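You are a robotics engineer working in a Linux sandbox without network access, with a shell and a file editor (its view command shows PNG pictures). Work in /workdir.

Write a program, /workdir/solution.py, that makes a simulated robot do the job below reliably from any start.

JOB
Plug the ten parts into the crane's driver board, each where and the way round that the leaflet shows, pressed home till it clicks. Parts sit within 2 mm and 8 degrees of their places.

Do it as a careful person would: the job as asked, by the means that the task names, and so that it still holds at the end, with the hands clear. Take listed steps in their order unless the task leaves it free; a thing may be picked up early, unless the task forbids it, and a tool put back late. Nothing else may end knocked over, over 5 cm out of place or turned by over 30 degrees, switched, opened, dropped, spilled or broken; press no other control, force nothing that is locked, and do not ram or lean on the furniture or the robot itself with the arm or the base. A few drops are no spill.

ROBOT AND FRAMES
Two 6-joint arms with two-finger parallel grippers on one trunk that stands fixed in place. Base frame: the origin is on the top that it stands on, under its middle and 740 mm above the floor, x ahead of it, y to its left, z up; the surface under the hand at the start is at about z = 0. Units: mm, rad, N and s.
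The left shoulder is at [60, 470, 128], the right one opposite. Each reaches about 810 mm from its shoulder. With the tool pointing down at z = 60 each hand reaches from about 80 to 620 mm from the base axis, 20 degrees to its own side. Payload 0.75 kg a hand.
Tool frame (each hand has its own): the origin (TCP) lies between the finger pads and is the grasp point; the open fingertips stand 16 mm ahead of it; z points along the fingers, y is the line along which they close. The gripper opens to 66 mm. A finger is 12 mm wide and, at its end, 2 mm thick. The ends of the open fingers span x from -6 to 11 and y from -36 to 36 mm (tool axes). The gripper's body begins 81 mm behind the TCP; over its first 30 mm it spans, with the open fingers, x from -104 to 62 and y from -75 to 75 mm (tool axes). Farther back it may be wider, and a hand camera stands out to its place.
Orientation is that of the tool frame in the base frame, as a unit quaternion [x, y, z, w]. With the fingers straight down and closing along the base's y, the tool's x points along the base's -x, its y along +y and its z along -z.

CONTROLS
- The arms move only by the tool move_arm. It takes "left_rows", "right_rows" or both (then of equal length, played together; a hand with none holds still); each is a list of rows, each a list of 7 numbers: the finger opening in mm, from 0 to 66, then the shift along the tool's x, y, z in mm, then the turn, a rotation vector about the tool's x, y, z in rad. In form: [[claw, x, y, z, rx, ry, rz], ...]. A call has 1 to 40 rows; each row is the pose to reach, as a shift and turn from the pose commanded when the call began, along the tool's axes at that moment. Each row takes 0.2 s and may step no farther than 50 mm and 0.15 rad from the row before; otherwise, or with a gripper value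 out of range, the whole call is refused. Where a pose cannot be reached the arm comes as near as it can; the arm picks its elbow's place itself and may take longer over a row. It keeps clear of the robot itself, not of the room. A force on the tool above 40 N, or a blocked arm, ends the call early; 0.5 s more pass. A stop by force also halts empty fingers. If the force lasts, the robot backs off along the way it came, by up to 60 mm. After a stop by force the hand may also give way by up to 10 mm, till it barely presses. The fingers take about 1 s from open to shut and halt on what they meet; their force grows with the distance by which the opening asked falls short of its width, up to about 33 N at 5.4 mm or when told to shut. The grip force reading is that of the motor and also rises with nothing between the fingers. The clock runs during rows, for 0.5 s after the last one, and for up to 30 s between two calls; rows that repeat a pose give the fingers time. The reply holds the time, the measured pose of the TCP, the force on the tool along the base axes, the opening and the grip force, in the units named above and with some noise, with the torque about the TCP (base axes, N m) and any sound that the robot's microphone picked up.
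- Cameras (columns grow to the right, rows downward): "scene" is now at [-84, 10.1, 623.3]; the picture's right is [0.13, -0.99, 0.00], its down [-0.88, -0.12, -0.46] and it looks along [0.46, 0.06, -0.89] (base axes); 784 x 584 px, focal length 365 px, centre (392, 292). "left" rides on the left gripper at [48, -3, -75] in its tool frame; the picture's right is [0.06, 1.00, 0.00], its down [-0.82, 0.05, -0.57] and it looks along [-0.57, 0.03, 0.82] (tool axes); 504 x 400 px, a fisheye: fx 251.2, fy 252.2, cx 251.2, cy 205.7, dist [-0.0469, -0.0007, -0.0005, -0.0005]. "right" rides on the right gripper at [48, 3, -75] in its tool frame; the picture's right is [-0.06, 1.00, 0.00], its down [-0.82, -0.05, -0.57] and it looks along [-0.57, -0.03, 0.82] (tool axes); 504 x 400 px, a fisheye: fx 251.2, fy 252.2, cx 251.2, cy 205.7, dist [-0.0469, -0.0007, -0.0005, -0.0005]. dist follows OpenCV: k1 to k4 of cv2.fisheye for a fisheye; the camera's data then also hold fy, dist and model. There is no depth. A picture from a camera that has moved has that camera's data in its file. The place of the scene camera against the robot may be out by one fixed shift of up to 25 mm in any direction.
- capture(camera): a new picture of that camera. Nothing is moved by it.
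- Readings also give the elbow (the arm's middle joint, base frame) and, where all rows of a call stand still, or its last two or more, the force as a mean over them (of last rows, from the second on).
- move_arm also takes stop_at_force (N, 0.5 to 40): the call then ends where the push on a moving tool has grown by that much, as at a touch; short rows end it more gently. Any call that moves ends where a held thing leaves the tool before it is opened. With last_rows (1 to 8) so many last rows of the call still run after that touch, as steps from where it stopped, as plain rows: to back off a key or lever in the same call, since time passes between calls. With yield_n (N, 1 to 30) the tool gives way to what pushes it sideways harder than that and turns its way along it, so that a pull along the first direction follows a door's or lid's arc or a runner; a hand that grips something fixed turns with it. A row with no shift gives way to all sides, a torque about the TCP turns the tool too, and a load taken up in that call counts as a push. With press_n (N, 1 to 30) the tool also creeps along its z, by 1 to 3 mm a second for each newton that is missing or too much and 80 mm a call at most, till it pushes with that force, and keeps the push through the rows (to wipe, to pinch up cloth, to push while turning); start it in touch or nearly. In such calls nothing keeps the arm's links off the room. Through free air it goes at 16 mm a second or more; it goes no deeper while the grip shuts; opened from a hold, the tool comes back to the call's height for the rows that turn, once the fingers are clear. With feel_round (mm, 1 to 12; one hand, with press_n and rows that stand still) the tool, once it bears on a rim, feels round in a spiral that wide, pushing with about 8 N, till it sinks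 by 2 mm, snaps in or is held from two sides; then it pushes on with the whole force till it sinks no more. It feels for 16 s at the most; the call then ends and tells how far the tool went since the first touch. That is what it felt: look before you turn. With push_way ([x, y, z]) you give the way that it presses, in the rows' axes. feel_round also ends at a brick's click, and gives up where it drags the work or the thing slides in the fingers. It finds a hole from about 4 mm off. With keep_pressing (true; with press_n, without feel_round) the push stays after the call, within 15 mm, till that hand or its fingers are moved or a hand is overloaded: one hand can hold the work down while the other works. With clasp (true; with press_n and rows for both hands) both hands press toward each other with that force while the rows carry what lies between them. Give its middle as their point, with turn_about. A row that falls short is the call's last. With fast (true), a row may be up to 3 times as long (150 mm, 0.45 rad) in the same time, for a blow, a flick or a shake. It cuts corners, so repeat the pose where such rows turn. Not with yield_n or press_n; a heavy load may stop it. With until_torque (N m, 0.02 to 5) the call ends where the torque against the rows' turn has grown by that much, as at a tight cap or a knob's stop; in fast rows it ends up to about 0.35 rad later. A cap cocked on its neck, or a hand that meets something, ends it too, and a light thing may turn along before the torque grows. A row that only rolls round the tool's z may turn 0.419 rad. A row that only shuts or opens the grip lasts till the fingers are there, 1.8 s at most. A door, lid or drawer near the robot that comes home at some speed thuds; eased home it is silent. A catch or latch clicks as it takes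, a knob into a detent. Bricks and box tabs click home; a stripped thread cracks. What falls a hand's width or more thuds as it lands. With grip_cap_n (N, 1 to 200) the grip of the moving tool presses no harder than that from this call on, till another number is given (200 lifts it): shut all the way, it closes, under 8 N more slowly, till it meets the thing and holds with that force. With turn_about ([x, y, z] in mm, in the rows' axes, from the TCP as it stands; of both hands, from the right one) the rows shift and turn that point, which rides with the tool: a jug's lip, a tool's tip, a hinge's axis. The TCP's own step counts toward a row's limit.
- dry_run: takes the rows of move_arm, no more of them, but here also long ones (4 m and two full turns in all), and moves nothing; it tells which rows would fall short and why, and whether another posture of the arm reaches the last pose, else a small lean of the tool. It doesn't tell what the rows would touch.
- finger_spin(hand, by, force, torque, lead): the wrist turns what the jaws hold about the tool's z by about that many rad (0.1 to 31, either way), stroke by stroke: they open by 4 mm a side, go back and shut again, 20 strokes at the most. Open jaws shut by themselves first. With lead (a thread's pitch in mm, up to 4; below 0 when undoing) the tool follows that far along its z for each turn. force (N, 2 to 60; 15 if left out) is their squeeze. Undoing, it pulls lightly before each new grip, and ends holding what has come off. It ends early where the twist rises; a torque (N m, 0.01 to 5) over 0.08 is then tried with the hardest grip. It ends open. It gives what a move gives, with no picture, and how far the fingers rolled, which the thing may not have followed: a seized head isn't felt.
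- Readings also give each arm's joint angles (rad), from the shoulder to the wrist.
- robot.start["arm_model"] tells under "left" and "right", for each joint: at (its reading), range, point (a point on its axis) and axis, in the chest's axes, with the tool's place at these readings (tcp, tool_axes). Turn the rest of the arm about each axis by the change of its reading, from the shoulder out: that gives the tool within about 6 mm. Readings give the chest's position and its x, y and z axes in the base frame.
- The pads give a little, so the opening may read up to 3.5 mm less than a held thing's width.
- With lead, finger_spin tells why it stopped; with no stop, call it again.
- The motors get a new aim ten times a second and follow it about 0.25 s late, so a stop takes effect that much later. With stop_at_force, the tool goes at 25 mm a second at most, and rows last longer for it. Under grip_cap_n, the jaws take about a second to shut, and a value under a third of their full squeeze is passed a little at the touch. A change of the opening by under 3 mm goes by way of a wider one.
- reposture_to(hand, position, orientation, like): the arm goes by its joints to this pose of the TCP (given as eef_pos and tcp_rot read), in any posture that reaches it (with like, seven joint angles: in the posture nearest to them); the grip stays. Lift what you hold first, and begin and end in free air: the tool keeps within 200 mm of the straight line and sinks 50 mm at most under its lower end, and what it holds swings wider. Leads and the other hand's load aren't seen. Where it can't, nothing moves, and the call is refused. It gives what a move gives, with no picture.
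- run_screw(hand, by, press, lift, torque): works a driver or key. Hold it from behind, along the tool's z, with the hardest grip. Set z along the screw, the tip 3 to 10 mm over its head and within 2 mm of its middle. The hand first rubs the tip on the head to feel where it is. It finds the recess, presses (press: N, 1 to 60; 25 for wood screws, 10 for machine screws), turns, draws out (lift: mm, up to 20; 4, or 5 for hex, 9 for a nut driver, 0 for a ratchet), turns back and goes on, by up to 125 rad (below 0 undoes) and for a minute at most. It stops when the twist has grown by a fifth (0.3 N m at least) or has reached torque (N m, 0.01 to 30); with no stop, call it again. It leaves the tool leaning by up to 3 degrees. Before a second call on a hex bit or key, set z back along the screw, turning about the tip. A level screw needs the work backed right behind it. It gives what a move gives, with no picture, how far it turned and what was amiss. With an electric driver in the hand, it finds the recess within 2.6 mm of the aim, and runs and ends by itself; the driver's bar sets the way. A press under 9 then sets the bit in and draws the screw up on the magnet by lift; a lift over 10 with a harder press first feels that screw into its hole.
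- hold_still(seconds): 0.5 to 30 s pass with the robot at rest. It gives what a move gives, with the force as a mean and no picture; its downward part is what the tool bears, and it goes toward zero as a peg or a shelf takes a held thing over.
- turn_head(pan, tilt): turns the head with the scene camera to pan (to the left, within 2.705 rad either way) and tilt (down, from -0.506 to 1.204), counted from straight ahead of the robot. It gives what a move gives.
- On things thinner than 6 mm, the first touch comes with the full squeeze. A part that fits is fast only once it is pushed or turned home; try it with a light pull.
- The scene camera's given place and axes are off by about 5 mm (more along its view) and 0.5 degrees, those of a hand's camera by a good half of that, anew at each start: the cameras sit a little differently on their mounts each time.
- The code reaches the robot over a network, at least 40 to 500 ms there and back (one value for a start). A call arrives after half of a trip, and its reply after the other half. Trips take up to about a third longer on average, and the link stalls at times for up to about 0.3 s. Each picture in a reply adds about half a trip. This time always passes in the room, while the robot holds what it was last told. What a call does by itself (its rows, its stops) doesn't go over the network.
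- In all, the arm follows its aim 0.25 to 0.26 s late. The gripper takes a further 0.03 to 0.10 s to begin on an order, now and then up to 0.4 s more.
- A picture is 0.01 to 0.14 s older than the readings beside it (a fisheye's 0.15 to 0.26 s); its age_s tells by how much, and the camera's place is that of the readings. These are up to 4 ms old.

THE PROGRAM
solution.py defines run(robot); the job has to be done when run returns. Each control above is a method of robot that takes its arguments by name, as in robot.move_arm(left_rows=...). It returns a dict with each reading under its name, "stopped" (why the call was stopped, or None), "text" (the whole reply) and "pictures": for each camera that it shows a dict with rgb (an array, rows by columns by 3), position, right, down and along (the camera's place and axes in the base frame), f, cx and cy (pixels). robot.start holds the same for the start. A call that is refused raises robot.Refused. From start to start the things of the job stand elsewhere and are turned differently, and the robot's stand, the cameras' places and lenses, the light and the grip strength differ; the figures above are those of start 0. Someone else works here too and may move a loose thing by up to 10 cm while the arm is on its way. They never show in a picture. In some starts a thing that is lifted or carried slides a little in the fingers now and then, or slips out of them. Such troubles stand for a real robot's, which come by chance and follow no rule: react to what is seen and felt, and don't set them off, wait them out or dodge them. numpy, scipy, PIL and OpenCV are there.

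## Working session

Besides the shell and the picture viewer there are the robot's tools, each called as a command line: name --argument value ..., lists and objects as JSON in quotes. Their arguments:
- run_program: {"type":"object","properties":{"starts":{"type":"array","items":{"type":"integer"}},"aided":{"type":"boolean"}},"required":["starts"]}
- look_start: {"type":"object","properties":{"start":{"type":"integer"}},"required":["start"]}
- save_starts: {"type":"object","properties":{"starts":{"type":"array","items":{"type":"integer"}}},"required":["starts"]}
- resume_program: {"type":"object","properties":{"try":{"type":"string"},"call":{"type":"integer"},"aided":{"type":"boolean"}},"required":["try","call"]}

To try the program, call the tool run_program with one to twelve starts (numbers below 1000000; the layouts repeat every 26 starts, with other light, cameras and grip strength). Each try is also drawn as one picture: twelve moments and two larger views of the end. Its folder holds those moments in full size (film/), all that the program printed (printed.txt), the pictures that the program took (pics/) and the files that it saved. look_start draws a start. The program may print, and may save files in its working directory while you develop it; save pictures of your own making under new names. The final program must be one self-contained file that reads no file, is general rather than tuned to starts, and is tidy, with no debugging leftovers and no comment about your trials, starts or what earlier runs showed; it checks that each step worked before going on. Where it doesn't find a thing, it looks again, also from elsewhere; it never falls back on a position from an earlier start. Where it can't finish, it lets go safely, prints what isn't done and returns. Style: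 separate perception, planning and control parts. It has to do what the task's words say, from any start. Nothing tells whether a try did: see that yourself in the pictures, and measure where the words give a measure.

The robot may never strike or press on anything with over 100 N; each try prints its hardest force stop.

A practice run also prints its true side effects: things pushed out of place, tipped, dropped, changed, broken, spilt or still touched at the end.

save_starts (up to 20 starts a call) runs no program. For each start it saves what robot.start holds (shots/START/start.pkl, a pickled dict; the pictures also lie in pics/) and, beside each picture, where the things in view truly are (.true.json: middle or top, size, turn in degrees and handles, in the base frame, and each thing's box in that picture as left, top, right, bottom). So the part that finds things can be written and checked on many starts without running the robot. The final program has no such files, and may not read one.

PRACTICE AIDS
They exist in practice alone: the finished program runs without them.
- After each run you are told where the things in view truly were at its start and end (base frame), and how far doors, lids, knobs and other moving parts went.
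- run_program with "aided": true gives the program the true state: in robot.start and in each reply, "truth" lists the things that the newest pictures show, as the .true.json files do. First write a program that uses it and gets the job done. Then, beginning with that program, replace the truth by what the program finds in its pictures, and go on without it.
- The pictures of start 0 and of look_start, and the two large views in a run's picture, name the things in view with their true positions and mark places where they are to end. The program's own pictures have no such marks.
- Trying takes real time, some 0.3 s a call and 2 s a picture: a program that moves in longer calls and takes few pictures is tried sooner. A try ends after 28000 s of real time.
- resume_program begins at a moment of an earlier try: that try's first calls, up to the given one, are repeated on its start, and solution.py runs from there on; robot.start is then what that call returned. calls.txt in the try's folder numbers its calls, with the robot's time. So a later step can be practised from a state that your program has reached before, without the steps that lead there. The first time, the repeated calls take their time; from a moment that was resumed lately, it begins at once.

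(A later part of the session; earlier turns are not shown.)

```bash
cd /workdir && cat src/00_head.py src/10_shapes.py src/11_board_model.py | cut -c1-200
```

```text
"""Plug the ten parts into the crane's driver board, in the leaflet's order.

The file has five parts:
  geometry     small helpers for poses
  models       the shapes of the parts, the board and the hand, and the arm's kinematics
  perception   finding the board, the parts and the fingers in pictures; calibration
  planning     clearance checks, grasps, and regrasps for parts that lie the wrong way
  control      arm motion, picking, placing, plugging, and the job as a whole
Lengths are in mm and angles in rad. A pose is a 4 x 4 matrix; `a_in_b` maps a's points to b.
"""
import base64
import contextlib
import itertools
import re
import zlib
from dataclasses import dataclass

import cv2
import numpy as np
from scipy.spatial.transform import Rotation

cv2.setNumThreads(1)

# ======================================================================================
# Geometry
# ======================================================================================

DEG = np.pi / 180
EYE = np.eye(3)
X, Y, Z = EYE
HALF_TURN = np.diag([-1.0, -1.0, 1.0, 1.0])


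def rot(vector):
    """The rotation matrix of a rotation vector."""
    return cv2.Rodrigues(np.asarray(vector, float))[0]


def rots(axis, angles):
    """The rotation matrices of an array of angles about one axis."""
    angles, along = np.asarray(angles)[..., None, None], np.outer(axis, axis)
    return along + np.cos(angles) * (EYE - along) + np.sin(angles) * (rot(axis * np.pi / 2) - along)


def rotvec(matrix):
    return Rotation.from_matrix(matrix[:3, :3]).as_rotvec()


def turn_angle(a, b):
    """The angle between the orientations of two poses or rotation matrices."""
    return np.arccos(np.clip((np.sum(a[:3, :3] * b[:3, :3]) - 1) / 2, -1, 1))


def pose(turn=EYE, shift=(0, 0, 0)):
    out = np.eye(4)
    out[:3, :3], out[:3, 3] = turn, shift
    return out


def invert(frame):
    return pose(frame[:3, :3].T, -frame[:3, :3].T @ frame[:3, 3])


def apply(frame, points):
    return np.asarray(points) @ frame[:3, :3].T + frame[:3, 3]


def shifted(frame, shift):
    return pose(frame[:3, :3], frame[:3, 3] + shift)


def turned(frame, turn, about):
    """A pose turned about a point, both given in the outer frame."""
    return pose(turn, about - turn @ about) @ frame


def nudge(step):
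    """The pose of a six-vector: shift, then rotation vector."""
    return pose(rot(step[3:6]), step[:3])


def difference(a, b):
    """The six-vector that takes pose a to pose b, in a's axes."""
    step = invert(a) @ b
    return np.r_[step[:3, 3], rotvec(step)]


def norm(vectors):
    return np.sqrt(np.sum(np.square(vectors), -1))


def unit(vectors):
    return vectors / (norm(vectors)[..., None] + 1e-12)


def swing(a, b):
    """The least rotation that takes direction a to direction b."""
    axis = np.cross(a, b)
    if norm(axis) < 1e-6:
        axis = 1e-9 * np.cross(a, EYE[np.argmin(np.abs(a))])
    return rot(axis / norm(axis) * np.arctan2(norm(axis), a @ b))


def heading(vectors):
    return np.arctan2(vectors[..., 1], vectors[..., 0])


def wrap(angle):
    return (angle + np.pi) % (2 * np.pi) - np.pi


def box_corners(low, high):
    return np.array(list(itertools.product(*zip(low, high))), float)


def box_distance(points, low, high):
    """Signed distance from points to an axis-aligned box."""
    beyond = np.maximum(low - points, points - high)
    return norm(np.maximum(beyond, 0)) + np.minimum(beyond.max(-1), 0)


def peak_offset(before, at, after):
    """Where between its neighbours a sampled maximum lies."""
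    return np.clip(0.5 * (before - after) / np.minimum(before - 2 * at + after, -1e-9), -1, 1)


def hidden_by(points, eye, lows, highs):
    """Which points have one of the axis-aligned boxes between them and the eye."""
    rate = 1 / (eye - points + 1e-9).T[:, None]
    first = (np.transpose(lows)[..., None] - points.T[:, None]) * rate
    second = (np.transpose(highs)[..., None] - points.T[:, None]) * rate
    enter = np.maximum(np.minimum(first, second).max(0), 0)
    leave = np.minimum(np.maximum(first, second).min(0), 1)
    return np.any(enter < leave, 0)


# ======================================================================================
# Models
# ======================================================================================

# ---- The parts (z up from the tips of the pins, x and y as the board's when plugged in) ----

AIR, BODY, RIBS, DARK, METAL, PINS, TAB = range(7)  # how a piece looks; BODY is the part's own colour


class Piece:
    """A box or an upright cylinder. One with no thickness is a mark on another's face."""

    def __init__(self, look, size, heights, at=(0, 0), round_=False):
        self.look = look
        self.low = np.r_[np.subtract(at, np.divide(size, 2)), heights[0]]
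        self.high = np.r_[np.add(at, np.divide(size, 2)), heights[1]]
        self.round = round_
        self.flat = bool(np.any(self.low == self.high))
        self.facing = None
        if round_:
            angles = np.linspace(0, 2 * np.pi, 12 if size[0] < 8 else 36, endpoint=False)
            ring = np.c_[np.cos(angles), np.sin(angles)]
        else:
            ring = np.array([(1, 1), (-1, 1), (-1, -1), (1, -1)])
        self.ring = at + ring * size / 2
        self.corners = np.array([(*xy, z) for z in heights for xy in self.ring])

    def edges(self):
        """Each edge as its ends, and for both faces at it their normal and their extent."""
        bottom, top = np.split(self.corners, 2)
        rise = top[0] - bottom[0]
        for i in range(len(top)):
            side, before = top[i] - top[i - 1], top[i - 1] - top[i - 2]
            out = unit(np.cross(side, Z))
            inward = -out * (self.high - self.low)
            yield top[i - 1], top[i], Z, out, inward, -rise, False
            if rise[2] > 0:
                yield bottom[i - 1], bottom[i], -Z, out, inward, rise, False
                yield bottom[i - 1], top[i - 1], unit(np.cross(before, Z)), out, -before, side, self.round


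class Shape:
    """A part's pieces, with points along their edges for fitting it to pictures."""

    def __init__(self, pieces, seam=None, spacing=1.2):
        """At the height `seam` two pieces meet without a clear edge."""
        self.pieces = pieces
        self.solids = [p for p in pieces if not p.flat]
        self.corners = np.concatenate([p.corners for p in self.solids])
        self.low, self.high = self.corners.min(0), self.corners.max(0)
        self.centre = (self.low + self.high) / 2
        self.radius = norm(self.corners - self.centre).max()
        self.levels = sorted({p.low[2] for p in self.solids})
        rows = []
        for index, piece in enumerate(pieces):
            if piece.flat:
                piece.facing = (piece.low == piece.high) * np.sign(piece.low - self.centre)
            for a, b, *faces, smooth in piece.edges() if piece.look != PINS else ():
                if piece.flat:
                    faces = [piece.facing, 0 * Z, 0 * Z, 0 * Z]
                count = int(round(norm(b - a) / spacing + 0.3 * piece.round))
                for share in (np.arange(count) + 0.5) / max(count, 1):
                    rows.append(np.r_[a + share * (b - a), unit(b - a), np.ravel(faces), smooth, index])
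        rows = np.array([row for row in rows if row[2] != seam])
        rows = rows[np.unique(rows[:, :3].round(3), axis=0, return_index=True)[1]]
        self.points, self.along = rows[:, :3], rows[:, 3:6]
        self.normals, self.extents = rows[:, 6:12].reshape(-1, 2, 3), rows[:, 12:18].reshape(-1, 2, 3)
        self.smooth, self.owner = rows[:, 18] > 0, rows[:, 19].astype(int)
        boxes = [p for p in self.solids if p.look != PINS and not p.round]
        self.blocks = (np.reshape([p.low + 0.02 for p in boxes], (-1, 3)),
                       np.reshape([p.high - 0.02 for p in boxes], (-1, 3)))

    def visible_edges(self, eye):
        """The edge points seen from the eye, and which of their two faces are."""
        front = np.einsum("nfk,nk->nf", self.normals, eye - self.points) > 0
        index = np.flatnonzero(front.any(1) & ~(self.smooth & front.all(1)))
        index = index[~hidden_by(self.points[index], eye, *self.blocks)]
        return index, front[index]

    def far_to_near(self, eye):
        level = np.searchsorted(self.levels, eye[2]) - 1
        solids = sorted(self.solids, reverse=True, key=lambda p: (
            abs(self.levels.index(p.low[2]) - level), np.hypot(*(p.low + p.high - 2 * eye)[:2])))
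        return solids + [p for p in self.pieces if p.flat and p.facing @ (eye - p.low) > 0]


def module_pieces(size, pin_row, *on_top):
    length, offset = pin_row
    return [Piece(PINS, (length, 1), (0, 6.2), (0, -offset)), Piece(PINS, (length, 1), (0, 6.2), (0, offset)),
            Piece(DARK, np.subtract(size, 1), (6.2, 11.8)), Piece(BODY, size, (11.8, 14)), *on_top]


def plug_pieces(poles):
    pieces = [Piece(BODY, (5.08 * poles - 0.2, 9.7), (0, 5.8)), Piece(BODY, (5.08 * poles + 2.7, 13.7), (5.8, 20.7))]
    for x in 5.08 * (np.arange(poles) - (poles - 1) / 2):
        pieces.append(Piece(METAL, (3.5, 3.5), (21.3, 21.3), (x, 0), round_=True))
        pieces += [Piece(DARK, (3.4, 0), (9.8, 14.2), (x, y)) for y in (-7, 7)]
    return pieces


@dataclass(eq=False)
class Kind:
    """A sort of part."""
    name: str
    shape: Shape
    tint: tuple  # of its body, see tint()
    turns: int  # in how many ways round it looks and fits the same
    ups: tuple  # its axes that may point up when it lies about
    girth: tuple  # its widths along x and y where it is gripped
    waist: float  # the height at which it is gripped

    def middle(self, part):
        return apply(part, self.shape.centre)

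    def bottom(self, part):
        return apply(part, self.shape.corners)[:, 2].min()

    def block(self, part):
        return part, self.shape.low, self.shape.high

    def lying(self, up, yaw, place):
        """Its pose when it lies with that axis up on a point of the floor."""
        part = pose(rot(Z * yaw) @ swing(up, Z), place) @ pose(shift=-self.shape.centre)
        return shifted(part, Z * (place[2] - self.bottom(part)))

    def slants(self):
        """Its directions, some 25 degrees apart, that may point up when it leans on something."""
        ups = list(self.ups)
        for up in unit(np.array(list(itertools.product((0, 1, -1, 0.45, -0.45), repeat=3))[1:])):
            if max(np.max(ups @ same[:3, :3] @ up) for same in self.alike(np.eye(4))) < np.cos(20 * DEG):
                ups.append(up)
        return ups[len(self.ups):]

    def alike(self, part):
        """The poses that cannot be told from this one."""
        return [part @ pose(rot(Z * 2 * np.pi * turn / self.turns)) for turn in range(self.turns)]

    def apart(self, part, other):
        """The angle by which two of its poses differ."""
        return min(turn_angle(same, other) for same in self.alike(part))


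ANY_SIDE = (Z, -Z, X, -X, Y, -Y)
PROCESSOR = Kind("processor module", Shape(module_pieces(
    (44, 20), (38, 7.62), Piece(METAL, (7.5, 7.6), (14, 18.2), (-18.7, 0)),
    Piece(DARK, (9, 9), (14, 15.2), (2.5, 0)), Piece(METAL, (4.1, 4.1), (14, 15.7), (15, 0)))),
    (-0.3, -0.45), 1, ANY_SIDE, (44, 20), 11.3)
AMPLIFIER = Kind("amplifier module", Shape(module_pieces(
    (22, 17), (18, 6.35), Piece(METAL, (12, 12.1), (14, 23.3), (-3, 0)),
    Piece(METAL, (4.8, 5.6), (14, 17.5), (7.5, 0)))),
    (0.72, 0.0), 1, ANY_SIDE, (22, 17), 11.3)
DISPLAY = Kind("display module", Shape(module_pieces(
    (38, 26), (20, 10.16), Piece(DARK, (33.8, 15.8), (14, 16.5), (0, -3)),
    Piece(TAB, (16.1, 5), (14, 16.5), (0, 9.5)))),
    (0.35, -0.62), 1, ANY_SIDE, (38, 26), 11.3)
FUSE = Kind("flat fuse", Shape([
    Piece(METAL, (5.1, 0.7), (0, 5.9), (-4.9, 0)), Piece(METAL, (5.1, 0.7), (0, 5.9), (4.9, 0)),
    Piece(BODY, (18.6, 4.7), (5.9, 18.9))]),
    (0.2, 0.65), 2, (Y, -Z, X), (19, 5), 12.6)
SHORT_PLUG = Kind("short terminal plug", Shape(plug_pieces(2)),
                  (-0.62, 0.5), 2, (Z, -Z, X, Y), (13.2, 14), 13.5)
LONG_PLUG = Kind("long terminal plug", Shape(plug_pieces(5)),
                 (-0.62, 0.5), 2, (Z, -Z, X, Y), (28.4, 14), 13.5)
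RELAY = Kind("plug-in relay", Shape([
    Piece(PINS, (1, 20), (0, 6), (-4, 0)), Piece(PINS, (1, 20), (0, 6), (4, 0)),
    Piece(BODY, (13.7, 27.6), (6, 27.9))]),
    (0.5, 0.33), 2, (Z, -Z, X, Y), (14, 28), 18.0)
KNOB = Kind("speed knob", Shape([
    Piece(RIBS, (18.6, 18.6), (0, 10), round_=True), Piece(METAL, (17.7, 17.7), (10, 15.8), round_=True),
    Piece(BODY, (17.7, 17.7), (15.8, 15.8), round_=True), Piece(BODY, (18.6, 18.6), (0, 0), round_=True),
    Piece(DARK, (6.6, 6.6), (0, 0), round_=True)], seam=10),
    (0.02, -0.02), 12, (Z, -Z, X), (19, 19), 8.0)
KINDS = (PROCESSOR, AMPLIFIER, DISPLAY, FUSE, SHORT_PLUG, LONG_PLUG, RELAY, KNOB)  # dev


# ---- The board (x along its print, z up from the printed face) -------------------------

BOARD_TOP = 19.0  # over the table
BOARD_HALF = np.array([95.0, 60.0])
PLATE = (np.array([-110.0, -75.0, -BOARD_TOP]), np.array([110.0, 75.0, -10.0]))
PRINT_SCALE = 4  # pixels per mm
PRINTED_WORDS = (  # one bit per pixel, deflated
    "eNrtnb9uG7kWxg+XF+EWC3PLLQxzH2HLFIa4j3IfwaULYTiCCpV6BD9KKKhwue3tQq2KlKGRIjRC8eyhNrb+BQvM7MxF"
    "ivMzUlCOPw0PPx6SMwMSgGEYhmEYhmEYhmEYhmEYhmEYhmEYhmEYhmEYhmEYhmEY5rshy6KwBShg2+HVBS7oB2GL3oUx"
    "5Nc4R/SICdMIwcFtFojRIY4jvylQMLniMJ/+RuYB5F1AIGWbDZbT31CLy1b/S3kTXUuRseQfPLt69DLog51k/fopYCeD"
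    "6WKjpcAXiWd/KLEVSfujcgGPM+xkMFKluKwRqYHDmamoV6hw/D/bZ9xg7Na2mDUZ84+22DPrUG2sPIiJrLzDiB2Dj0lh"
    "cI+h0WdWcR7MLB538GAxNt3kFSaJ0W6Tk2cXRrVRm6MaNSIabG1HZ2IWu2QC4sOZvCkg41GNLCQKo/Ed5XGWbhX12/dn"
    "1iEtkY/kjZ9SVXXsGHvM0ytJ9V5cODOCK8cebuQWVUfjoynXEqJCefaHgrKQKcethCLiI3aKDvnt75hTcji7LrKSxhP5"
    "FUU/D5fvQOFxjtMhywHlbXscMJFkKjCgPJnwONKZujgl7qHU39hQu+4rt+Tid9itaf+xQwewR3nuhlysqfcNNOZX4x/3"
    "ojdQ3bvolpL/aZyPIE87KTXtbCh5cBFEhNEwpP3bePLCA8MwzHfPZFC132/Oym7AVCja/5r2tOyGHCTC3em0NtzZIReZ"
    "d3f6ZHi8iyYP2ZDxdEC2NPMdUJ7k0tmywww5Iidaj56W9YC3P2gifXM+sR5QXhXQ5+UB5WkWrdrT8pDyAr30J+UwpDyk"
    "KE6Mn6MecoJ0fytOnDm91WFA+WsNJzdrbrUeMulcSX+yZLlSjzigvKL16HGw34jPOKR14O7sNuITDtm2cNGPBA/ZDMMw"
    "DMMwDMMw/18kwtfHPZKWfCYonO2Xfna//vt7Veii6nsHTaHHDBO4l/VRls0aV5jfCu9SfSTqinqAu/rCQNtX/gkRbDsR"
    "a0xgUeEGsdBiudQnc64+SJ5iMX0faCnMWJ+S29lmL7/AiIhton8Kk8UtholD3fclFonZYTTRhIQA5sM6gdPoMy6DTMUs"
    "njHeWFCh9JTPV3aedNJxSvI6CKqCxNA4GWWyerbbJWNaGW0/eZFBr7Kin4lrQUXIYGYUFQdJJv3om9LopRex702oXGte"
    "H3da4+uLOw60z9laaESW22AboxcBUt+bUA3I1EhyO7VfK9DbP1XIEwqIEUV8SZbU1xka1VPegqjvwPjqwQguGZzvitba"
    "6xZhR186X68oWMuezjQtVPlosRq/PnNeYVEfF0H5/dtDC/8Uar/qKU9BddgiXXU1/v6Jc/26dZTBeos4Dy66orHnLTQV"
    "qDN56pjvUvW22ZLxKQ/5RG4J5h2uoo2WulhPeRkpItT79TLX93PUc+27rQtTkVTUDxioU5Dxn1Nf4/9g6strj+tSu47Y"
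    "kfEXwVA/SoKMv4pTlXQr0rRnznT6jw0ll88bpFYWbSmgZ1FHcj80eh3SRGZyZep7397ih9DY+ZfoyHziuVCgfVZJPWew"
    "y02YkP8pgFPVs9tq/BTMA+yieSTrIBpch4lIglIyNUrUum0E5okMfXNmjOoRJvd6TQOLo4wfgqZc4fYZ/149ekufauh7"
    "c5c8Jzz85xfh9xdMXexX2V7v359C/4tYeV2Hmd6vHZjX6zK5vr9n49dUfXiTQfZM9wzDMAzDMAzDMAzDMAzDMAzDMAzD"
    "MAzDMAzDMAzDMAzDMAzDMAzDMAzDMAzDMAzD/HtUCyKNJ2/qPh6y67aurp7a8/vFx1MA/b9DUbZgipzjuut+I7jBrb+/"
    "/HgBGsPbl6Lw1wbnHzB03RCkbtcTbi8//uAVpsn1i3y4qfucYDAdr96lqYs3l/KfgvITe/VSTvphlrBuZ9NR/seJzZen"
    "SbmnKIN+t3wpNxrb7Ap03VFjAjemXO7yYWMSUR6OnrJL9NZi23VHDQN6WaS/tOEU6uFfL99r6gZLDzbBfVf5ekrPRZVV"
    "acD5w/kumppVv18g3HaT1y2FYHZRZVF3m4ru1eZ0DVF9XKHvuP++CgI/h8veTnEx3r7aXJJt5OdgYse9XkQUdPGX+884"
    "9DoctqsSyRbxJcrUdYum8nOB3HxDPqqgDkcDJYMiJShd91ByOIVvnADkKBhR7l7lpwp9bn5zXY1vcEL/Lj62iKssDtW6"
    "lVvMFl3XE2wUXp0c93QwesQ4fU0XN2JTdybDtmPOrwlZXsqrbJJN129eyxDr7mrYdjQ+WPjmaRJvz8PwsylCYvvTWOOV"
    "THWPLoZhGOZ7Yz9GjHG27X70Sm5T9BOOdHgcTdsQlzvMI8ovMuI48rLKz7PFcYIvqvwKzWCnAF7McetM6P1YbVvPtk3u"
    "I460lKYZG80KP+XxrPMxmycso8nPio4jOhNGNP5+9bVFHMn4gH+CqRv8jpQxradJrR1N/is/AcMwDMMwDDMkfwGZSmby")
WORD_PATCHES = [(62, 28), (74, 28), (-76, 26), (-41, 26), (26, 18), (-6, 18), (-76, 4), (-63, 4),
                (-49, 4), (-36, 4), (-22, 4), (-8, 4), (17, -44), (27, -44), (-60, -44),
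                (-12, -44), (48, -52)]
PRINTED_DOTS = [
    (15.39, 53.87), (38.84, 52.27), (-27.20, 49.92), (11.01, 48.49), (39.97, 48.22),
    (7.55, 32.83), (-51.81, 25.21), (-56.47, 24.70), (5.08, 20.08), (-77.78, 19.46),
    (-40.18, 17.80), (-85.37, 16.14), (-13.70, 14.65), (12.06, 12.18), (-29.60, 9.57),
    (28.65, 8.43), (-53.85, -3.72), (20.18, -6.76), (-31.15, -10.21), (-29.81, -17.83),
    (42.37, -21.97), (-28.58, -30.27), (-33.08, -31.63)]


@dataclass(eq=False)
class Socket:
    """A place on the board. The socket is a block of that size, with its mouth on top."""
    label: str
    kind: Kind
    at: tuple
    size: tuple
    mouth: float = 7.0
    depth: float = 6.0

    def seat(self, lift=0.0):
        """The pose on the board of a part that is home, or so far above."""
        return pose(shift=(*self.at, self.mouth - self.depth + lift))

    def block(self):
        half = np.divide(self.size, 2)
        return pose(shift=(*self.at, 0)), np.r_[-half, 0], np.r_[half, self.mouth]


SOCKETS = (  # in the leaflet's order
    Socket("CPU", PROCESSOR, (-60, -28), (42.4, 20.4)),
    Socket("SLEW", AMPLIFIER, (-12, -28), (22, 18)),
    Socket("HOIST", AMPLIFIER, (22, -28), (22, 18)),
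    Socket("display", DISPLAY, (66, 0), (24.4, 25.6)),
    Socket("FUSE", FUSE, (-42, 42), (20, 7.5)),
    Socket("5 V", SHORT_PLUG, (-76, 42), (14.2, 14.2)),
    Socket("SERVOS", LONG_PLUG, (68, 44), (29.4, 14.2)),
    Socket("K1", RELAY, (-6, 36), (13.2, 24.4)),
    Socket("K2", RELAY, (26, 36), (13.2, 24.4)),
    Socket("SPEED", KNOB, (68, -42), (6, 6), 16.5, 9.5))


# ---- Other things on the table ---------------------------------------------------------

MAT_HALF, MAT_TOP = np.array([115.0, 110.0]), 6.0
LEAFLET_LEAN = 33 * DEG
WOOD_CHROMA = np.array([0.205, 0.34])  # see chroma()
ROBOT_BLOCKS = [(pose(rot(Z * turn), (x, y, 0)), np.array([-long, -short, 0]), np.array([long, short, height]))
                for x, y, long, short, height in ((0, 0, 30, 18, 700), (0, 0, 52, 32, 10),
                                                  (60, 470, 125, 80, 30), (60, -470, 125, 80, 30),
                                                  (60, 470, 75, 50, 160), (60, -470, 75, 50, 160))
                for turn in (0, np.pi / 2)]
```

```bash
cd /workdir && cat src/40_arm.py src/41_handling.py
```

```text
# ======================================================================================
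# Control
# ======================================================================================

class Setback(Exception):
    """A step did not work."""


@dataclass
class Load:
    """A part in a hand."""
    kind: Kind
    width: float
    pose: np.ndarray  # in the tool's frame
    source: np.ndarray  # the tool's pose when it was gripped


class Arm:
    """One arm with its gripper and camera. Poses are true ones, by way of the calibration.

    Each joint sags under its aim and sticks until the aim is off by more than its friction. The
    aims allow for both, and for a bias that is learnt from where each move ends.
    """

    FRICTION = np.array([2, 16, 6.5, 1.5, 3, 1.5]) * 1e-3  # rad
    STIFFNESS = np.array([100, 265, 227, 15, 40, 10]) * 1e3  # N mm per rad
    WEIGHTS = np.array([11, 6])  # N, as if at the elbow and at the wrist
    SHOULDER = np.eye(6)[1]
    FINE = np.array([False, True, False, True, True, True])  # the joints that do fine work
    ROW_SHIFT, ROW_TURN, ROWS = 46.0, 0.145, 40

    def __init__(self, robot, side, rest):
        self.robot, self.side = robot, side
        self.kinematics = Kinematics(robot.start, side)
        self.bias, self.load = np.zeros(6), None
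        self.clicks = 0  # parts heard to snap in, less those heard to pop out
        self._read(robot.start)
        self.aim, self.opening = self._aim_for(self.q, 0), WIDE_OPEN
        self.gains = white_balance(robot.start["pictures"][side])
        camera = Picture(robot.start["pictures"][side]).read_pose
        self.model = Calibration(self.kinematics, invert(self.kinematics.forward(self.q)) @ camera)
        self.rest = self.kinematics.inverse(rest)

    def _read(self, reply):
        turn = Rotation.from_quat(reply[f"{self.side}_tcp_rot"]).as_matrix()
        self.q = self.kinematics.inverse(pose(turn, reply[f"{self.side}_eef_pos"]))
        self.width = reply[f"{self.side}_grip_width"]
        for heard in re.findall(r"heard:(.*)", reply["text"]):
            self.clicks += heard.count("snap") - heard.count("pop")

    @property
    def tool(self):
        return self.model.tool(self.q)

    def look(self):
        picture = Picture(self.robot.capture(camera=self.side)["pictures"][self.side], self.gains)
        picture.pose = self.model.tool(self.model.joints_of(picture)) @ self.model.mount
        picture.hidden = finger_mask(picture, self.model.mount, self.width)
        return picture

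    def _steps(self, aims, pace):
        """The aims with as many between them as keeps each row within its limits."""
        steps = [self.aim]
        for goal in aims:
            count, longest = 1, np.inf
            while longest > 1:
                between = np.linspace(steps[-1], goal, count + 1)
                tools = [self.kinematics.forward(q) for q in between]
                longest = max(max(norm((a - b)[:3, 3]) / self.ROW_SHIFT, turn_angle(a, b) / self.ROW_TURN)
                              for a, b in zip(tools, tools[1:])) / pace
                count = int(np.ceil(count * longest))
            steps += list(between[1:])
        return steps[1:]

    def _rows(self, aims):
        origin = self.kinematics.forward(self.aim)
        rows = [[float(self.opening), *difference(origin, self.kinematics.forward(q)).tolist()] for q in aims]
        return {f"{self.side}_rows": rows}

    def play(self, aims, pace=1.0, rest=0):
        """Sends the joints' aims along a path, and holds the last for so many rows."""
        steps = self._steps([*aims, *[aims[-1]] * rest], pace)
        for first in range(0, len(steps), self.ROWS):
            some = steps[first:first + self.ROWS]
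            try:
                reply = self.robot.move_arm(**self._rows(some))
            except self.robot.Refused as refusal:
                raise Setback(refusal) from None
            self._read(reply)
            self.aim = some[-1]
            if reply["stopped"] or "out of reach" in reply["text"]:
                self._aim_afresh(reply[f"{self.side}_joint angles"])
            if reply["stopped"]:
                raise Setback(reply["stopped"])

    def _aim_afresh(self, angles):
        """After a move that was cut short, makes the pose where the arm stands its aim again."""
        self.aim, self.bias, tool = self.q, np.zeros(6), self.kinematics.forward(self.q)
        with contextlib.suppress(self.robot.Refused):
            self._read(self.robot.reposture_to(
                hand=self.side, position=tool[:3, 3].tolist(), like=list(angles),
                orientation=Rotation.from_matrix(tool[:3, :3]).as_quat().tolist()))

    def may_follow(self, path):
        """Whether the robot, which guards against meeting itself, would let the arm go through those postures."""
        aims = [self._aim_for(q, 0) for q in path]
        steps = next(steps for steps in (self._steps(aims, 1.3 ** n) for n in itertools.count()) if len(steps) <= self.ROWS)
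        try:
            reply = self.robot.dry_run(**self._rows(steps))
        except self.robot.Refused:
            return False
        trace("dry", len(path), self.model.tool(path[-1])[:3, 3], reply["text"][:150])  # dev
        return "fall short" not in reply["text"]

    def _aim_for(self, q, way):
        """The aims that bring joints to q as they move that way, or that let them rest there."""
        elbow, wrist = (self.kinematics.links(q)[:2] - self.kinematics.shoulder) @ rot(Z * q[0])[:, 0]
        sag = np.r_[0, self.WEIGHTS @ (elbow, wrist), self.WEIGHTS[1] * (wrist - elbow), 0, 0, 0] / self.STIFFNESS
        return q - sag + self.bias + np.clip(way / 0.002, -1, 1) * self.FRICTION

    def _learn(self, shortfall):
        self.bias = np.clip(self.bias + 0.65 * np.clip(shortfall, -0.015, 0.015), -0.025, 0.025)

    def follow(self, path, pace=1.0, rest=0):
        """Goes through postures, having first taken up the joints' slack."""
        moves = [(q, way) for q, way in zip(path, np.diff([self.q, *path], axis=0)) if np.any(way)]
        if moves:
            self.play([self._aim_for(*move) for move in [(self.q, moves[0][1])] + moves], pace, rest)
        if np.abs(path[-1] - self.q).max() > 0.07:
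            self.aim = self._aim_for(self.q, 0)
            raise Setback(f"the {self.side} arm did not get where it was sent")
        if rest or pace < 0.5:
            self._learn(path[-1] - self.q)

    def glide(self, tool, pace=0.4, rest=0):
        """Goes to a pose nearby in a straight line."""
        start, way = self.tool, difference(self.tool, tool)
        shares = np.linspace(0, 1, 2 + int(norm(way[:3]) / (self.ROW_SHIFT * pace)))[1:]
        self.follow([self.model.joints(start @ nudge(share * way)) for share in shares], pace, rest)

    def _rates(self, q, point):
        """How a point of the tool moves, and the tool turns about the vertical, with each joint."""
        tool = self.model.tool(q)
        return np.array([np.r_[apply(moved - tool, point), rotvec(moved @ invert(tool))[2]]
                         for moved in map(self.model.tool, q + 1e-4 * np.eye(6))]).T * 1e4

    def _fine_posture(self, tool, point, height, start=None):
        """The posture, reached by the fine joints, with the tool's point so high over its place."""
        q = np.array(self.q if start is None else start)
        for _ in range(2):
            now = self.model.tool(q)
            way = np.r_[apply(tool - now, point) + Z * height, rotvec(tool @ invert(now))[2]] * (1, 1, 1, 100)
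            rates = self._rates(q, point)[:, self.FINE] * np.c_[[1, 1, 1, 100]]
            q[self.FINE] += np.linalg.solve(rates.T @ rates + 15 ** 2 * np.eye(4), rates.T @ way)
        return q

    def lower(self, tool, point, height, hop=None):
        """Sinks till the tool's point is so high over its place in that pose, and gives its offset.

        Below that place it may come to bear on something. With `hop` it first rises that high.
        """
        def aim(level, way):
            return np.where(self.FINE, self._aim_for(self._fine_posture(tool, point, level), way), self.aim)

        down = self._fine_posture(tool, point, -2) - self._fine_posture(tool, point, 0)
        start, aims = apply(self.tool - tool, point)[2], []
        if hop is not None:
            start = hop - 1
            lifted = aim(hop, -down) - 0.004 * self.SHOULDER
            aims = [np.where(self.SHOULDER, lifted, self.aim), lifted, lifted, aim(start, down)]
        levels = np.linspace(start, height, 2 + int(abs(start - height) / 3))[1:]
        self.play(aims + [aim(level, down) for level in levels])
        offset = apply(self.tool - tool, point)
        self._learn(self._fine_posture(tool, point, height if height > 0 else offset[2]) - self.q)
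        trace("    lower", height, offset, rotvec(self.tool @ invert(tool)) / DEG, (self.bias * 1e3).round(), ((self.aim - self._aim_for(self.q, 0)) * 1e3).round())  # dev
        return offset

    def approach(self, tool, point, heights):
        """Comes down over a pose: first with all joints, then in fine steps through those heights."""
        for above in (6, 4, 2):
            over = self.model.tool(self._fine_posture(tool, point, heights[0] + above, self.model.joints(tool)))
            self.glide(over, 0.3)
            trace("    glide", apply(self.tool - over, point), rotvec(self.tool @ invert(tool)) / DEG, (self.bias * 1e3).round())  # dev
            if norm(apply(self.tool - over, point)[:2]) < 2 and turn_angle(self.tool, over) < 0.8 * DEG:
                break
        for height in heights:
            self.lower(tool, point, height)

    def press(self, point, force):
        """Pushes a point of the tool straight down with about that force."""
        self.play([self._aim_for(self.q, self.SHOULDER) - self._rates(self.q, point)[2] * force / self.STIFFNESS], 0.15)

    def grip(self, opening):
        self.opening = min(opening, WIDE_OPEN)
        self.play([self.aim], rest=1)


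# ---- Moving about and looking ----------------------------------------------------------

class Station:
    """The robot at its bench: both arms, what is known round them, and safe travel."""

    def __init__(self, robot):
        self.robot, self.bench, self.finder = robot, Bench(), BoardFinder()
        self.gains = white_balance(robot.start["pictures"]["scene"])
        self.arms = {"left": Arm(robot, "left", pose(facing(-0.4), (290, 380, 150))),
                     "right": Arm(robot, "right", pose(facing(0.6), (280, -350, 200)))}

    def other(self, arm):
        return self.arms["right" if arm.side == "left" else "left"]

    def fixed_blocks(self, arm):
        """What the arm must never touch, the other hand at its rest included."""
        hand = self.other(arm).model.tool(self.other(arm).rest)
        return self.bench.fixed_blocks() + [(hand, np.array([-105, -78, -240]), np.array([65, 78, 20]))]

    def room(self, arm):
        return Room(self.fixed_blocks(arm) + self.bench.loose_blocks())

    @property
    def clicks(self):
        return sum(arm.clicks for arm in self.arms.values())

    def arm_for(self, place):
        """The arm to look at a place with: the one on the board's side, if it reaches."""
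        left, right = self.arms.values()
        reach = [norm((place - arm.kinematics.shoulder)[:2]) for arm in (left, right)]
        return left if reach[0] < max(575, reach[1]) else right

    def _paths(self, arm, goal):
        hand = hand_points(max(arm.width, arm.opening), arm.load and apply(arm.load.pose, arm.load.kind.shape.corners))
        return plan_paths(self.room(arm), arm.model, hand, arm.q, goal, arm.rest)

    def _permitted_path(self, arm, goal):
        """One of the best ways to a posture that the robot itself has nothing against, or None."""
        return next(filter(arm.may_follow, itertools.islice(self._paths(arm, goal), 4)), None)

    @staticmethod
    def _near_mast(arm, q):
        return norm(arm.model.tool(q)[:2, 3]) < 240

    def admits(self, arm, q):
        """Whether the arm may take a posture. Near the mast the robot is asked."""
        if not self._near_mast(arm, q):
            return True
        self.park(self.other(arm))
        return self._permitted_path(arm, q) is not None

    def travel(self, arm, goal, rest=2):
        """Takes an arm to a posture, with the other one out of the way."""
        if goal is not arm.rest:
            self.park(self.other(arm))
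        path = self._permitted_path(arm, goal) if self._near_mast(arm, goal) or self._near_mast(arm, arm.q) else None
        arm.follow(path or next(self._paths(arm, goal)), 1.0, rest)

    def park(self, *arms):
        for arm in arms:
            if np.abs(arm.q - arm.rest).max() > 0.1:
                self.travel(arm, arm.rest, rest=0)

    def survey(self):
        """Looks over the table with the scene camera. Gives the board's rough pose, or None."""
        self.park(*self.arms.values())
        self.bench.survey(Picture(self.robot.capture(camera="scene")["pictures"]["scene"], self.gains))
        return rough_board(self.bench.view.picture)

    def catch_up(self):
        """Surveys the table, and measures the board anew if it has been moved."""
        seen, bench = self.survey(), self.bench
        if seen is not None and norm((seen - bench.board)[:2, 3]) > 20:
            picture = self.look_at(self.arms["left"], seen[:3, 3], 220)
            found = picture and self._read_board(picture, [seen, seen @ HALF_TURN])[0]
            if found and norm((picture.pose @ found[0] - bench.board)[:3, 3]) > 5:
                bench.board, bench.bare = picture.pose @ found[0], None
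            self.survey()

    def _read_board(self, picture, guesses):
        """The board's measurement (or None) in a picture from a hand, and the guess that it bears out."""
        (rough, _), guess = max(((self.finder.search(picture, invert(picture.pose) @ guess), guess)
                                 for guess in guesses), key=lambda option: option[0][1])
        found = self.finder.measure(picture, rough)
        return found if found and len(found[1]) > 8 else None, guess

    def look_at(self, arm, target, distance, earlier=()):
        """A picture of the target from another side than the earlier ones, or None."""
        eyes = [picture.pose[:3, 3] for picture in earlier]
        postures = plan_views(self.room(arm), arm.model, target, distance, eyes)
        goal = next((q for q in postures if self.admits(arm, q)), None)
        if goal is None:
            return None
        arm.opening = WIDE_OPEN
        self.travel(arm, goal)
        return arm.look()

    def get_ready(self):
        """Clears the view, finds the board and calibrates both arms on it."""
        for arm in self.arms.values():
            arm.follow([arm.rest])
        bench = self.bench
        for pan, tilt in ((0.4, 1.0), (-0.2, 1.0), (0.1, 0.85), (0.1, 1.1)):
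            bench.board = seen = self.survey()
            if seen is not None:
                break
            self.robot.turn_head(pan=pan, tilt=tilt)
        else:
            raise Setback("the driver board is not in sight")
        bench.survey(bench.view.picture)
        self._calibrate(self.arms["left"], False)
        bench.board = self.arms["left"].model.board
        bench.add_landmark(seen[:3, 3], bench.board[:3, 3])
        bench.survey(bench.view.picture)
        self._calibrate(self.arms["right"], True)

    def _calibrate(self, arm, board_is_known):
        model = arm.model
        model.reset(self.bench.board, board_is_known)
        for count in (8, 14):
            for q in plan_calibration(self.room(arm), model, arm.q, count):
                self.travel(arm, q)
                picture = arm.look()
                ways_round = [model.board] + [model.board @ HALF_TURN] * (not board_is_known and not model.views)
                found, board = self._read_board(picture, ways_round)
                if found:
                    if not model.views:
                        model.reset(board, board_is_known)
                    model.add_view(picture, *found[1:])
                    trace("cal", arm.side, len(found[1]), model._misses().std())  # dev
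            if len(model.views) >= 5:
                return
        raise Setback(f"the {arm.side} camera cannot read the board")
```

```bash
cd /workdir && cat src/42_seek.py src/43_pick.py src/44_plug.py src/45_job.py
```

```text
# ---- Finding a part --------------------------------------------------------------------

@dataclass
class Find:
    """A loose part as one arm has seen it."""
    kind: Kind
    arm: Arm
    pose: np.ndarray

    @property
    def middle(self):
        return self.kind.middle(self.pose)


class Seeker:
    """Finds loose parts: roughly with the scene camera, then exactly with a hand's camera."""

    CLOSE, FAR, TRAILS = 140, 280, 6

    def __init__(self, station):
        self.station, self.bench = station, station.bench

    def find(self, kind):
        """A loose part of that kind, or None. After each false trail the table is surveyed anew."""
        tried = []
        for _ in range(self.TRAILS):
            self.station.catch_up()
            place = next(self._untried(self.bench.sightings(kind), tried), None)
            if place is None:
                break
            if found := self.examine(kind, place):
                if norm(found.middle - place) < 35:
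                    self.bench.add_landmark(place, found.middle)
                return found
        return self._sweep(kind)

    def _sweep(self, kind):
        """Seeks a part all over the table with the hands' cameras."""
        tried = []
        for target in np.array([(x, y, 0.0) for y in (40, 210, 380, -130, -300) for x in (150, 320, 490)]):
            picture = self.station.look_at(self.station.arm_for(target), target, self.FAR)
            if picture is not None:
                view, odd = self._flattened(picture, target, 150)
                for place in self._untried([at for at, _ in view.sightings(kind, odd, 0.3)[:2]], tried):
                    if found := self.examine(kind, place):
                        return found
        return None

    @staticmethod
    def _untried(places, tried):
        """Hands out the places that are not yet among those tried, and adds each to them."""
        for place in places:
            if all(norm(place - other) > 20 for other in tried):
                tried.append(place)
                yield place

    def _flattened(self, picture, place, half):
        view = TableView(picture, place[:2] - half, place[:2] + half - 1e-3, max(place[2], 8))
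        return view, view.odd * self.bench.within_reach(view)

    def examine(self, kind, place, doubt=45, arm=None):
        """Looks closely for a part within so many mm of the place. Gives a Find or None."""
        arm = arm or self.station.arm_for(place)
        pictures = [self.station.look_at(arm, place, self.CLOSE)]
        if pictures[0] is None:
            return None
        view, odd = self._flattened(pictures[0], place, 90)
        sightings = [(likeness * np.exp(-0.5 * (norm(at - place) / doubt) ** 2), at)
                     for at, likeness in view.sightings(kind, odd) if norm(at - place) < 1.3 * doubt]
        place = max(sightings, key=lambda sighting: sighting[0], default=(0, place))[1]
        for _ in range(3):
            picture = self.station.look_at(arm, place, self.CLOSE, pictures)
            pictures = [picture] * (picture is not None) + pictures
            part, views, lead = identify_part(pictures, kind, place, self.bench.floors(place))
            sure = min(evidence(views, part), certainty(views, part) + 0.15)
            trace("examine", kind.name, arm.side, place, kind.middle(part), part[2, :3], sure, lead, views=views, part=part)  # dev
            if sure < 0.6 * CLEAR or lead < -0.1:
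                return None
            place = kind.middle(part)
            if picture is None or (sure > CLEAR and lead > 0.06):
                break
        if sure < CLEAR or lead < 0:
            return None
        self.bench.revise(place, neighbours_of(views, part))
        return Find(kind, arm, part)


# ---- Picking up and putting down -------------------------------------------------------

class Carrier:
    """Grips parts and sets them down."""

    HOVER = 30.0

    def __init__(self, station):
        self.station = station

    def pick(self, found, grasp):
        """Grips and lifts a part, and measures how it sits in the hand."""
        arm, kind = found.arm, found.kind
        arm.opening = WIDE_OPEN
        self.station.travel(arm, arm.model.joints(shifted(found.pose @ grasp.tool, Z * self.HOVER)))
        part = relocate_part(arm.look(), kind, found.pose)
        if part is None:
            raise Setback(f"the {kind.name} is no longer where it was seen")
        tool = part @ grasp.tool
        if not any(self._straddle(arm, tool, opening, -3 if kind is FUSE else 0)
                   for opening in (grasp.opening, grasp.width + 6, grasp.width + 3)):
            raise Setback(f"the fingers do not get down beside the {kind.name}")
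        arm.grip(0)
        self._check_width(arm, kind, grasp.width)
        arm.load = Load(kind, grasp.width, squared(kind, invert(arm.tool) @ part), arm.tool)
        self.inspect(arm, False)
        arm.glide(shifted(arm.tool, Z * 45))

    @staticmethod
    def _straddle(arm, tool, opening, height):
        """Brings the fingers down to a pose, aiming so high over it. Tells if nothing was in their way."""
        if apply(arm.tool - tool, FINGER_TIP)[2] < 25:
            arm.glide(shifted(arm.tool, Z * 8))
        arm.grip(opening)
        arm.approach(tool, FINGER_TIP, (5, 2.5))
        for _ in range(3):
            short = arm.lower(tool, FINGER_TIP, height)[2]
            if short < 2:
                break
            height -= min(short - 1, 3)
        trace("at grasp", difference(tool, arm.tool)[:3], short, opening)  # dev
        return short < 4

    @staticmethod
    def _check_width(arm, kind, width):
        if not -3.2 < arm.width - width < 1.2:
            raise Setback(f"the {kind.name} is not square in the fingers, which are {arm.width:.0f} mm apart")

    def inspect(self, arm, carried):
        """Measures anew how the load sits in the hand, and gives the picture."""
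        load, picture = arm.load, arm.look()
        self._check_width(arm, load.kind, load.width)
        held = locate_held(picture, arm.model.mount, load.kind, load.pose, carried)
        trace("held", arm.width, None if held is None else load.kind.middle(held - load.pose), part=load.pose if held is None else held, expected=load.pose, kind=load.kind, mount=arm.model.mount, carried=carried)  # dev
        if held is None:
            raise Setback(f"the {load.kind.name} does not sit in the fingers as it should")
        load.pose = held
        return picture

    def put_down(self, arm, tool):
        """Lowers the load over that pose of the tool till it bears on the floor, lets go and rises."""
        self.station.travel(arm, arm.model.joints(shifted(tool, Z * self.HOVER)), rest=0)
        arm.approach(tool, FINGER_TIP, (6, 3))
        for height in (-2.5, -5.5, -8.5):
            if arm.lower(tool, FINGER_TIP, height)[2] > height + 1.3:
                break
        trace("put", (arm.tool - tool)[:3, 3])  # dev
        self.let_go(arm, 12)

    @staticmethod
    def let_go(arm, wider):
        arm.grip(max(arm.width + 1 + wider, arm.opening))
        arm.load = None
        arm.glide(shifted(arm.tool, Z * 40))

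    def unload(self, arm):
        """Empties the hand after a setback: a part that is still held goes back onto the table."""
        load, bench = arm.load, self.station.bench
        if load:
            arm.grip(0)
        if not load or arm.width < 3:
            return self.let_go(arm, RELEASE if arm.opening == 0 else 0)
        lay = load.source @ load.pose
        foot = np.r_[load.kind.middle(lay)[:2], load.kind.bottom(lay)]
        tools = [load.source] * (not bench.is_on_board(foot, BOARD_HALF))
        tools += [shifted(load.source, spot - foot) for spot, _ in bench.free_spots()]
        reached = [tool for tool in tools if arm.kinematics.leeway(arm.model.joints(tool)) > -0.05]
        arm.glide(shifted(arm.tool, Z * 15))
        return self.put_down(arm, next(iter(reached), load.source))


# ---- Plugging in -----------------------------------------------------------------------

class Plugger:
    """Brings a held part into its socket and presses it till it clicks."""

    HOVER, PECKS = 24.0, 8
    HAND_FORCES, TIP_FORCES = (7, 12), (10, 15, 20, 25)

    def __init__(self, station, carrier):
        self.station, self.bench, self.carrier = station, station.bench, carrier

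    def plug(self, arm, socket, goal):
        """Plugs the arm's load in. `goal` tells which of its equal ways round is meant."""
        load, seat, clicks, search = arm.load, invert(self.bench.board) @ goal, arm.clicks, None
        silent = 0
        for _ in range(4):
            before = load.pose
            self._sight(arm, shifted(seat, Z * (socket.depth + self.HOVER)))
            if search is None or norm((load.pose - before)[:3, 3]) > 0.8:
                search = MouthSearch(unit(np.cross(arm.tool[:3, 1], Z)[:2]))
            tips, home = load.pose[:3, 3], self.bench.board @ seat @ invert(load.pose)
            if self._enter(arm, shifted(home, Z * socket.depth), tips, search):
                self._press(arm, home, tips, self.HAND_FORCES, clicks)
                offset, silent = apply(arm.tool - home, tips), silent + 1
                if arm.clicks > clicks or (silent > 1 and norm(offset[:2]) < 1.4 and offset[2] < 2.6):
                    break
        else:
            raise Setback(f"the {load.kind.name} does not go in")
        self.carrier.let_go(arm, self._room_to_open(arm))
        trace("released", arm.clicks - clicks)  # dev
        if arm.clicks <= clicks:
            self.press_home(arm, socket)
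        if not self.is_home(arm, socket, arm.clicks > clicks):
            raise Setback(f"the {load.kind.name} is not home")

    def _room_to_open(self, arm):
        """By how much the fingers can open without meeting the parts that are already in."""
        room = Room(self.bench.in_base(self.bench.seated_blocks()) + ROBOT_BLOCKS)
        clear = itertools.takewhile(lambda wider: room.clearance(arm.tool, hand_points(arm.load.width + wider)) > 2.5,
                                    RELEASE + np.arange(3, 13, 3))
        return max(clear, default=RELEASE)

    def _sight(self, arm, hover):
        """Holds the load at that pose over the board, and measures both in one picture."""
        load, board = arm.load, self.bench.board
        tool = board @ hover @ invert(load.pose)
        if norm((tool - arm.tool)[:2, 3]) < 10:
            arm.glide(shifted(arm.tool, Z * (tool - arm.tool)[2, 3]), rest=2)
        else:
            self.station.travel(arm, arm.model.joints(tool))
        picture = self.carrier.inspect(arm, True)
        blocks = self.bench.board_blocks() + [load.kind.block(invert(board) @ arm.tool @ load.pose)]
        found = self.station.finder.measure(picture, invert(picture.pose) @ board, (1, 0.3 * DEG), blocks, 3)
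        trace("board", found and len(found[1]), found and (picture.pose @ found[0] @ hover - board @ hover)[:3, 3])  # dev
        if found:
            self.bench.board = picture.pose @ found[0]

    def _enter(self, arm, on_rim, tips, search):
        """Sets the part down lightly here and there till it sinks in. Tells if it did."""
        clicks = arm.clicks
        arm.approach(shifted(on_rim, np.r_[search.best(), 0]), tips, (6, 4, 2))
        for peck in range(self.PECKS):
            aside = np.r_[search.best(), 0]
            offset = aside + arm.lower(shifted(on_rim, aside), tips, -3.5, 4 if peck else None)
            if -2.5 < offset[2] < -0.9:
                offset = aside + arm.lower(shifted(on_rim, aside), tips, -6)
            trace("peck", aside[:2], offset, arm.clicks - clicks, tool=arm.tool)  # dev
            if arm.clicks > clicks or (offset[2] < -2.5 and norm(offset[:2]) < 2.6):
                return True
            search.missed(offset[:2])
        return False

    @staticmethod
    def _press(arm, home, point, forces, clicks):
        """Presses ever harder toward that pose till there is one more click; then eases off."""
        for force in forces:
            offset = apply(arm.tool - home, point)
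            if arm.clicks > clicks or offset[2] < -4 or norm(offset[:2]) > 4:
                break
            arm.press(point, force)
            trace("  press", force, apply(arm.tool - home, point), rotvec(arm.tool @ invert(home)) / DEG, arm.clicks - clicks)  # dev
        arm.press(point, 1)

    def press_home(self, arm, socket):
        """Presses on the top of a part that stands in its socket, with the tips of the shut fingers."""
        top = max(piece.high[2] for piece in socket.kind.shape.solids if np.all(piece.low[:2] * piece.high[:2] < 0))
        place, clicks = apply(self.bench.board @ socket.seat(), Z * top), arm.clicks
        yaw = heading(place - arm.kinematics.shoulder) - np.clip(arm.q[5], -2.5, 2.5)
        tool = pose(facing(yaw), place) @ pose(shift=-FINGER_TIP)
        self.station.travel(arm, arm.model.joints(shifted(tool, Z * 35)))
        arm.grip(0)
        arm.approach(tool, FINGER_TIP, (socket.depth + 1,))
        arm.lower(tool, FINGER_TIP, -1)
        self._press(arm, tool, FINGER_TIP, self.TIP_FORCES, clicks)
        arm.glide(shifted(arm.tool, Z * 35))
        trace("pressed on top", arm.clicks - clicks)  # dev

    def is_home(self, arm, socket, clicked):
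        """Looks at the socket under the hand. A click counts for more than a doubtful picture."""
        arm.grip(WIDE_OPEN)
        looks_home, turned_about = judge_seat(arm.look(), socket.kind, self.bench.board @ socket.seat())
        return (clicked or looks_home) and not turned_about


# ---- The job ---------------------------------------------------------------------------

class Job:
    """Fills the sockets in the leaflet's order, checking each step and trying again where one fails."""

    ROUNDS, SETBACKS, CARRIES = 3, 6, 7

    def __init__(self, robot):
        self.station = Station(robot)
        self.bench, self.arms = self.station.bench, self.station.arms
        self.seeker, self.carrier = Seeker(self.station), Carrier(self.station)
        self.plugger = Plugger(self.station, self.carrier)

    def run(self):
        if any(self._attempt("Getting ready", self.station.get_ready) for _ in range(self.ROUNDS)):
            for _ in range(self.ROUNDS):
                for socket in SOCKETS:
                    if skip(socket): continue  # dev
                    if socket not in self.bench.seated:
                        checkpoint(self, socket)  # dev
                        self._fill(socket)
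                self._attempt("Last check", self._review)
        any(self._attempt("Standing clear", self.station.park, *self.arms.values()) for _ in range(self.ROUNDS))
        for socket in SOCKETS:
            if skip(socket): continue  # dev
            if socket not in self.bench.seated:
                print(f"Not done: no {socket.kind.name} is plugged into {socket.label}.")

    def _attempt(self, label, step, *arguments):
        """Takes a step and tells if it went through. After a setback the hands are emptied safely."""
        try:
            step(*arguments)
            return True
        except Setback as setback:
            print(f"{label}: {setback}")
        for arm in self.arms.values():
            for _ in range(3 if np.abs(arm.q - arm.rest).max() > 0.1 else 0):
                with contextlib.suppress(Setback):
                    self.carrier.unload(arm)
                    break
        return False

    def _fill(self, socket):
        shunned = []
        any(self._attempt(socket.label, self._fetch, socket, shunned) for _ in range(self.SETBACKS))

    def _fetch(self, socket, shunned):
        """Finds a part and carries it, by stages if need be, into the socket.

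        `shunned` gathers the tool poses of the grips that came to nothing.
        """
        found = self.seeker.find(socket.kind)
        if found is None:
            print(f"{socket.label}: no loose {socket.kind.name} is in sight")
            return
        for _ in range(self.CARRIES):
            found, move = self._plan(socket, found, shunned)
            shunned.append(found.pose @ move.grasp.tool)
            self.carrier.pick(found, move.grasp)
            if move.final:
                self.plugger.plug(found.arm, socket, move.goal)
                self.bench.seated.append(socket)
                return
            self.carrier.put_down(found.arm, move.goal @ invert(found.arm.load.pose))
            shunned.pop()
            found = self._see_again(socket.kind, socket.kind.middle(move.goal))
        raise Setback(f"the {socket.kind.name} cannot be brought the right way round")

    def _see_again(self, kind, place, arm=None):
        found = self.seeker.examine(kind, place, 20, arm)
        if found is None:
            raise Setback(f"the {kind.name} is not where it was")
        return found

    def _plan(self, socket, found, shunned):
        """The next carry, and the part as seen by the arm that is to make it."""
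        sides = list(self.arms)
        while move := self._next_move(socket, found, sides, shunned):
            if move.side != found.arm.side:
                sides.remove(move.side)
                found = self._see_again(socket.kind, found.middle, self.arms[move.side])
                move = self._next_move(socket, found, [move.side], shunned)
            if move:
                trace("plan", move.side, "final" if move.final else found.kind.middle(move.goal), move.goal[2, :3], "w", move.grasp.width, "along", move.grasp.tool[:3, 2], (found.pose @ move.grasp.tool)[:3, 2])  # dev
                return found, move
        raise Setback(f"no hand can get at the {socket.kind.name}")

    def _next_move(self, socket, found, sides, shunned):
        def admitted(move):
            arm, tools = self.arms[move.side], (found.pose @ move.grasp.tool, move.goal @ move.grasp.tool)
            return all(self.station.admits(arm, arm.model.joints(shifted(tool, Z * lift - 8 * unit(tool[:3, 3]))))
                       for tool in tools for lift in (0, 45))

        fixed = {side: Room(self.station.fixed_blocks(arm)) for side, arm in self.arms.items()}
        models = {side: arm.model for side, arm in self.arms.items()}
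        loose = Room(self.bench.loose_blocks() + ROBOT_BLOCKS)
        planner = RoutePlanner(socket, self.bench.board, models, fixed, loose, self.bench.free_spots())
        return next(filter(admitted, planner.first_moves(found.pose, sides, shunned)), None)

    def _review(self):
        """If a click is missing, presses the parts again and strikes off those that are not home."""
        arm, seated = self.arms["left"], self.bench.seated
        for socket in seated[::-1]:
            if self.station.clicks < len(seated):
                clicks = arm.clicks
                self.plugger.press_home(arm, socket)
                if not self.plugger.is_home(arm, socket, arm.clicks > clicks):
                    seated.remove(socket)


def run(robot):
    Job(robot).run()
```

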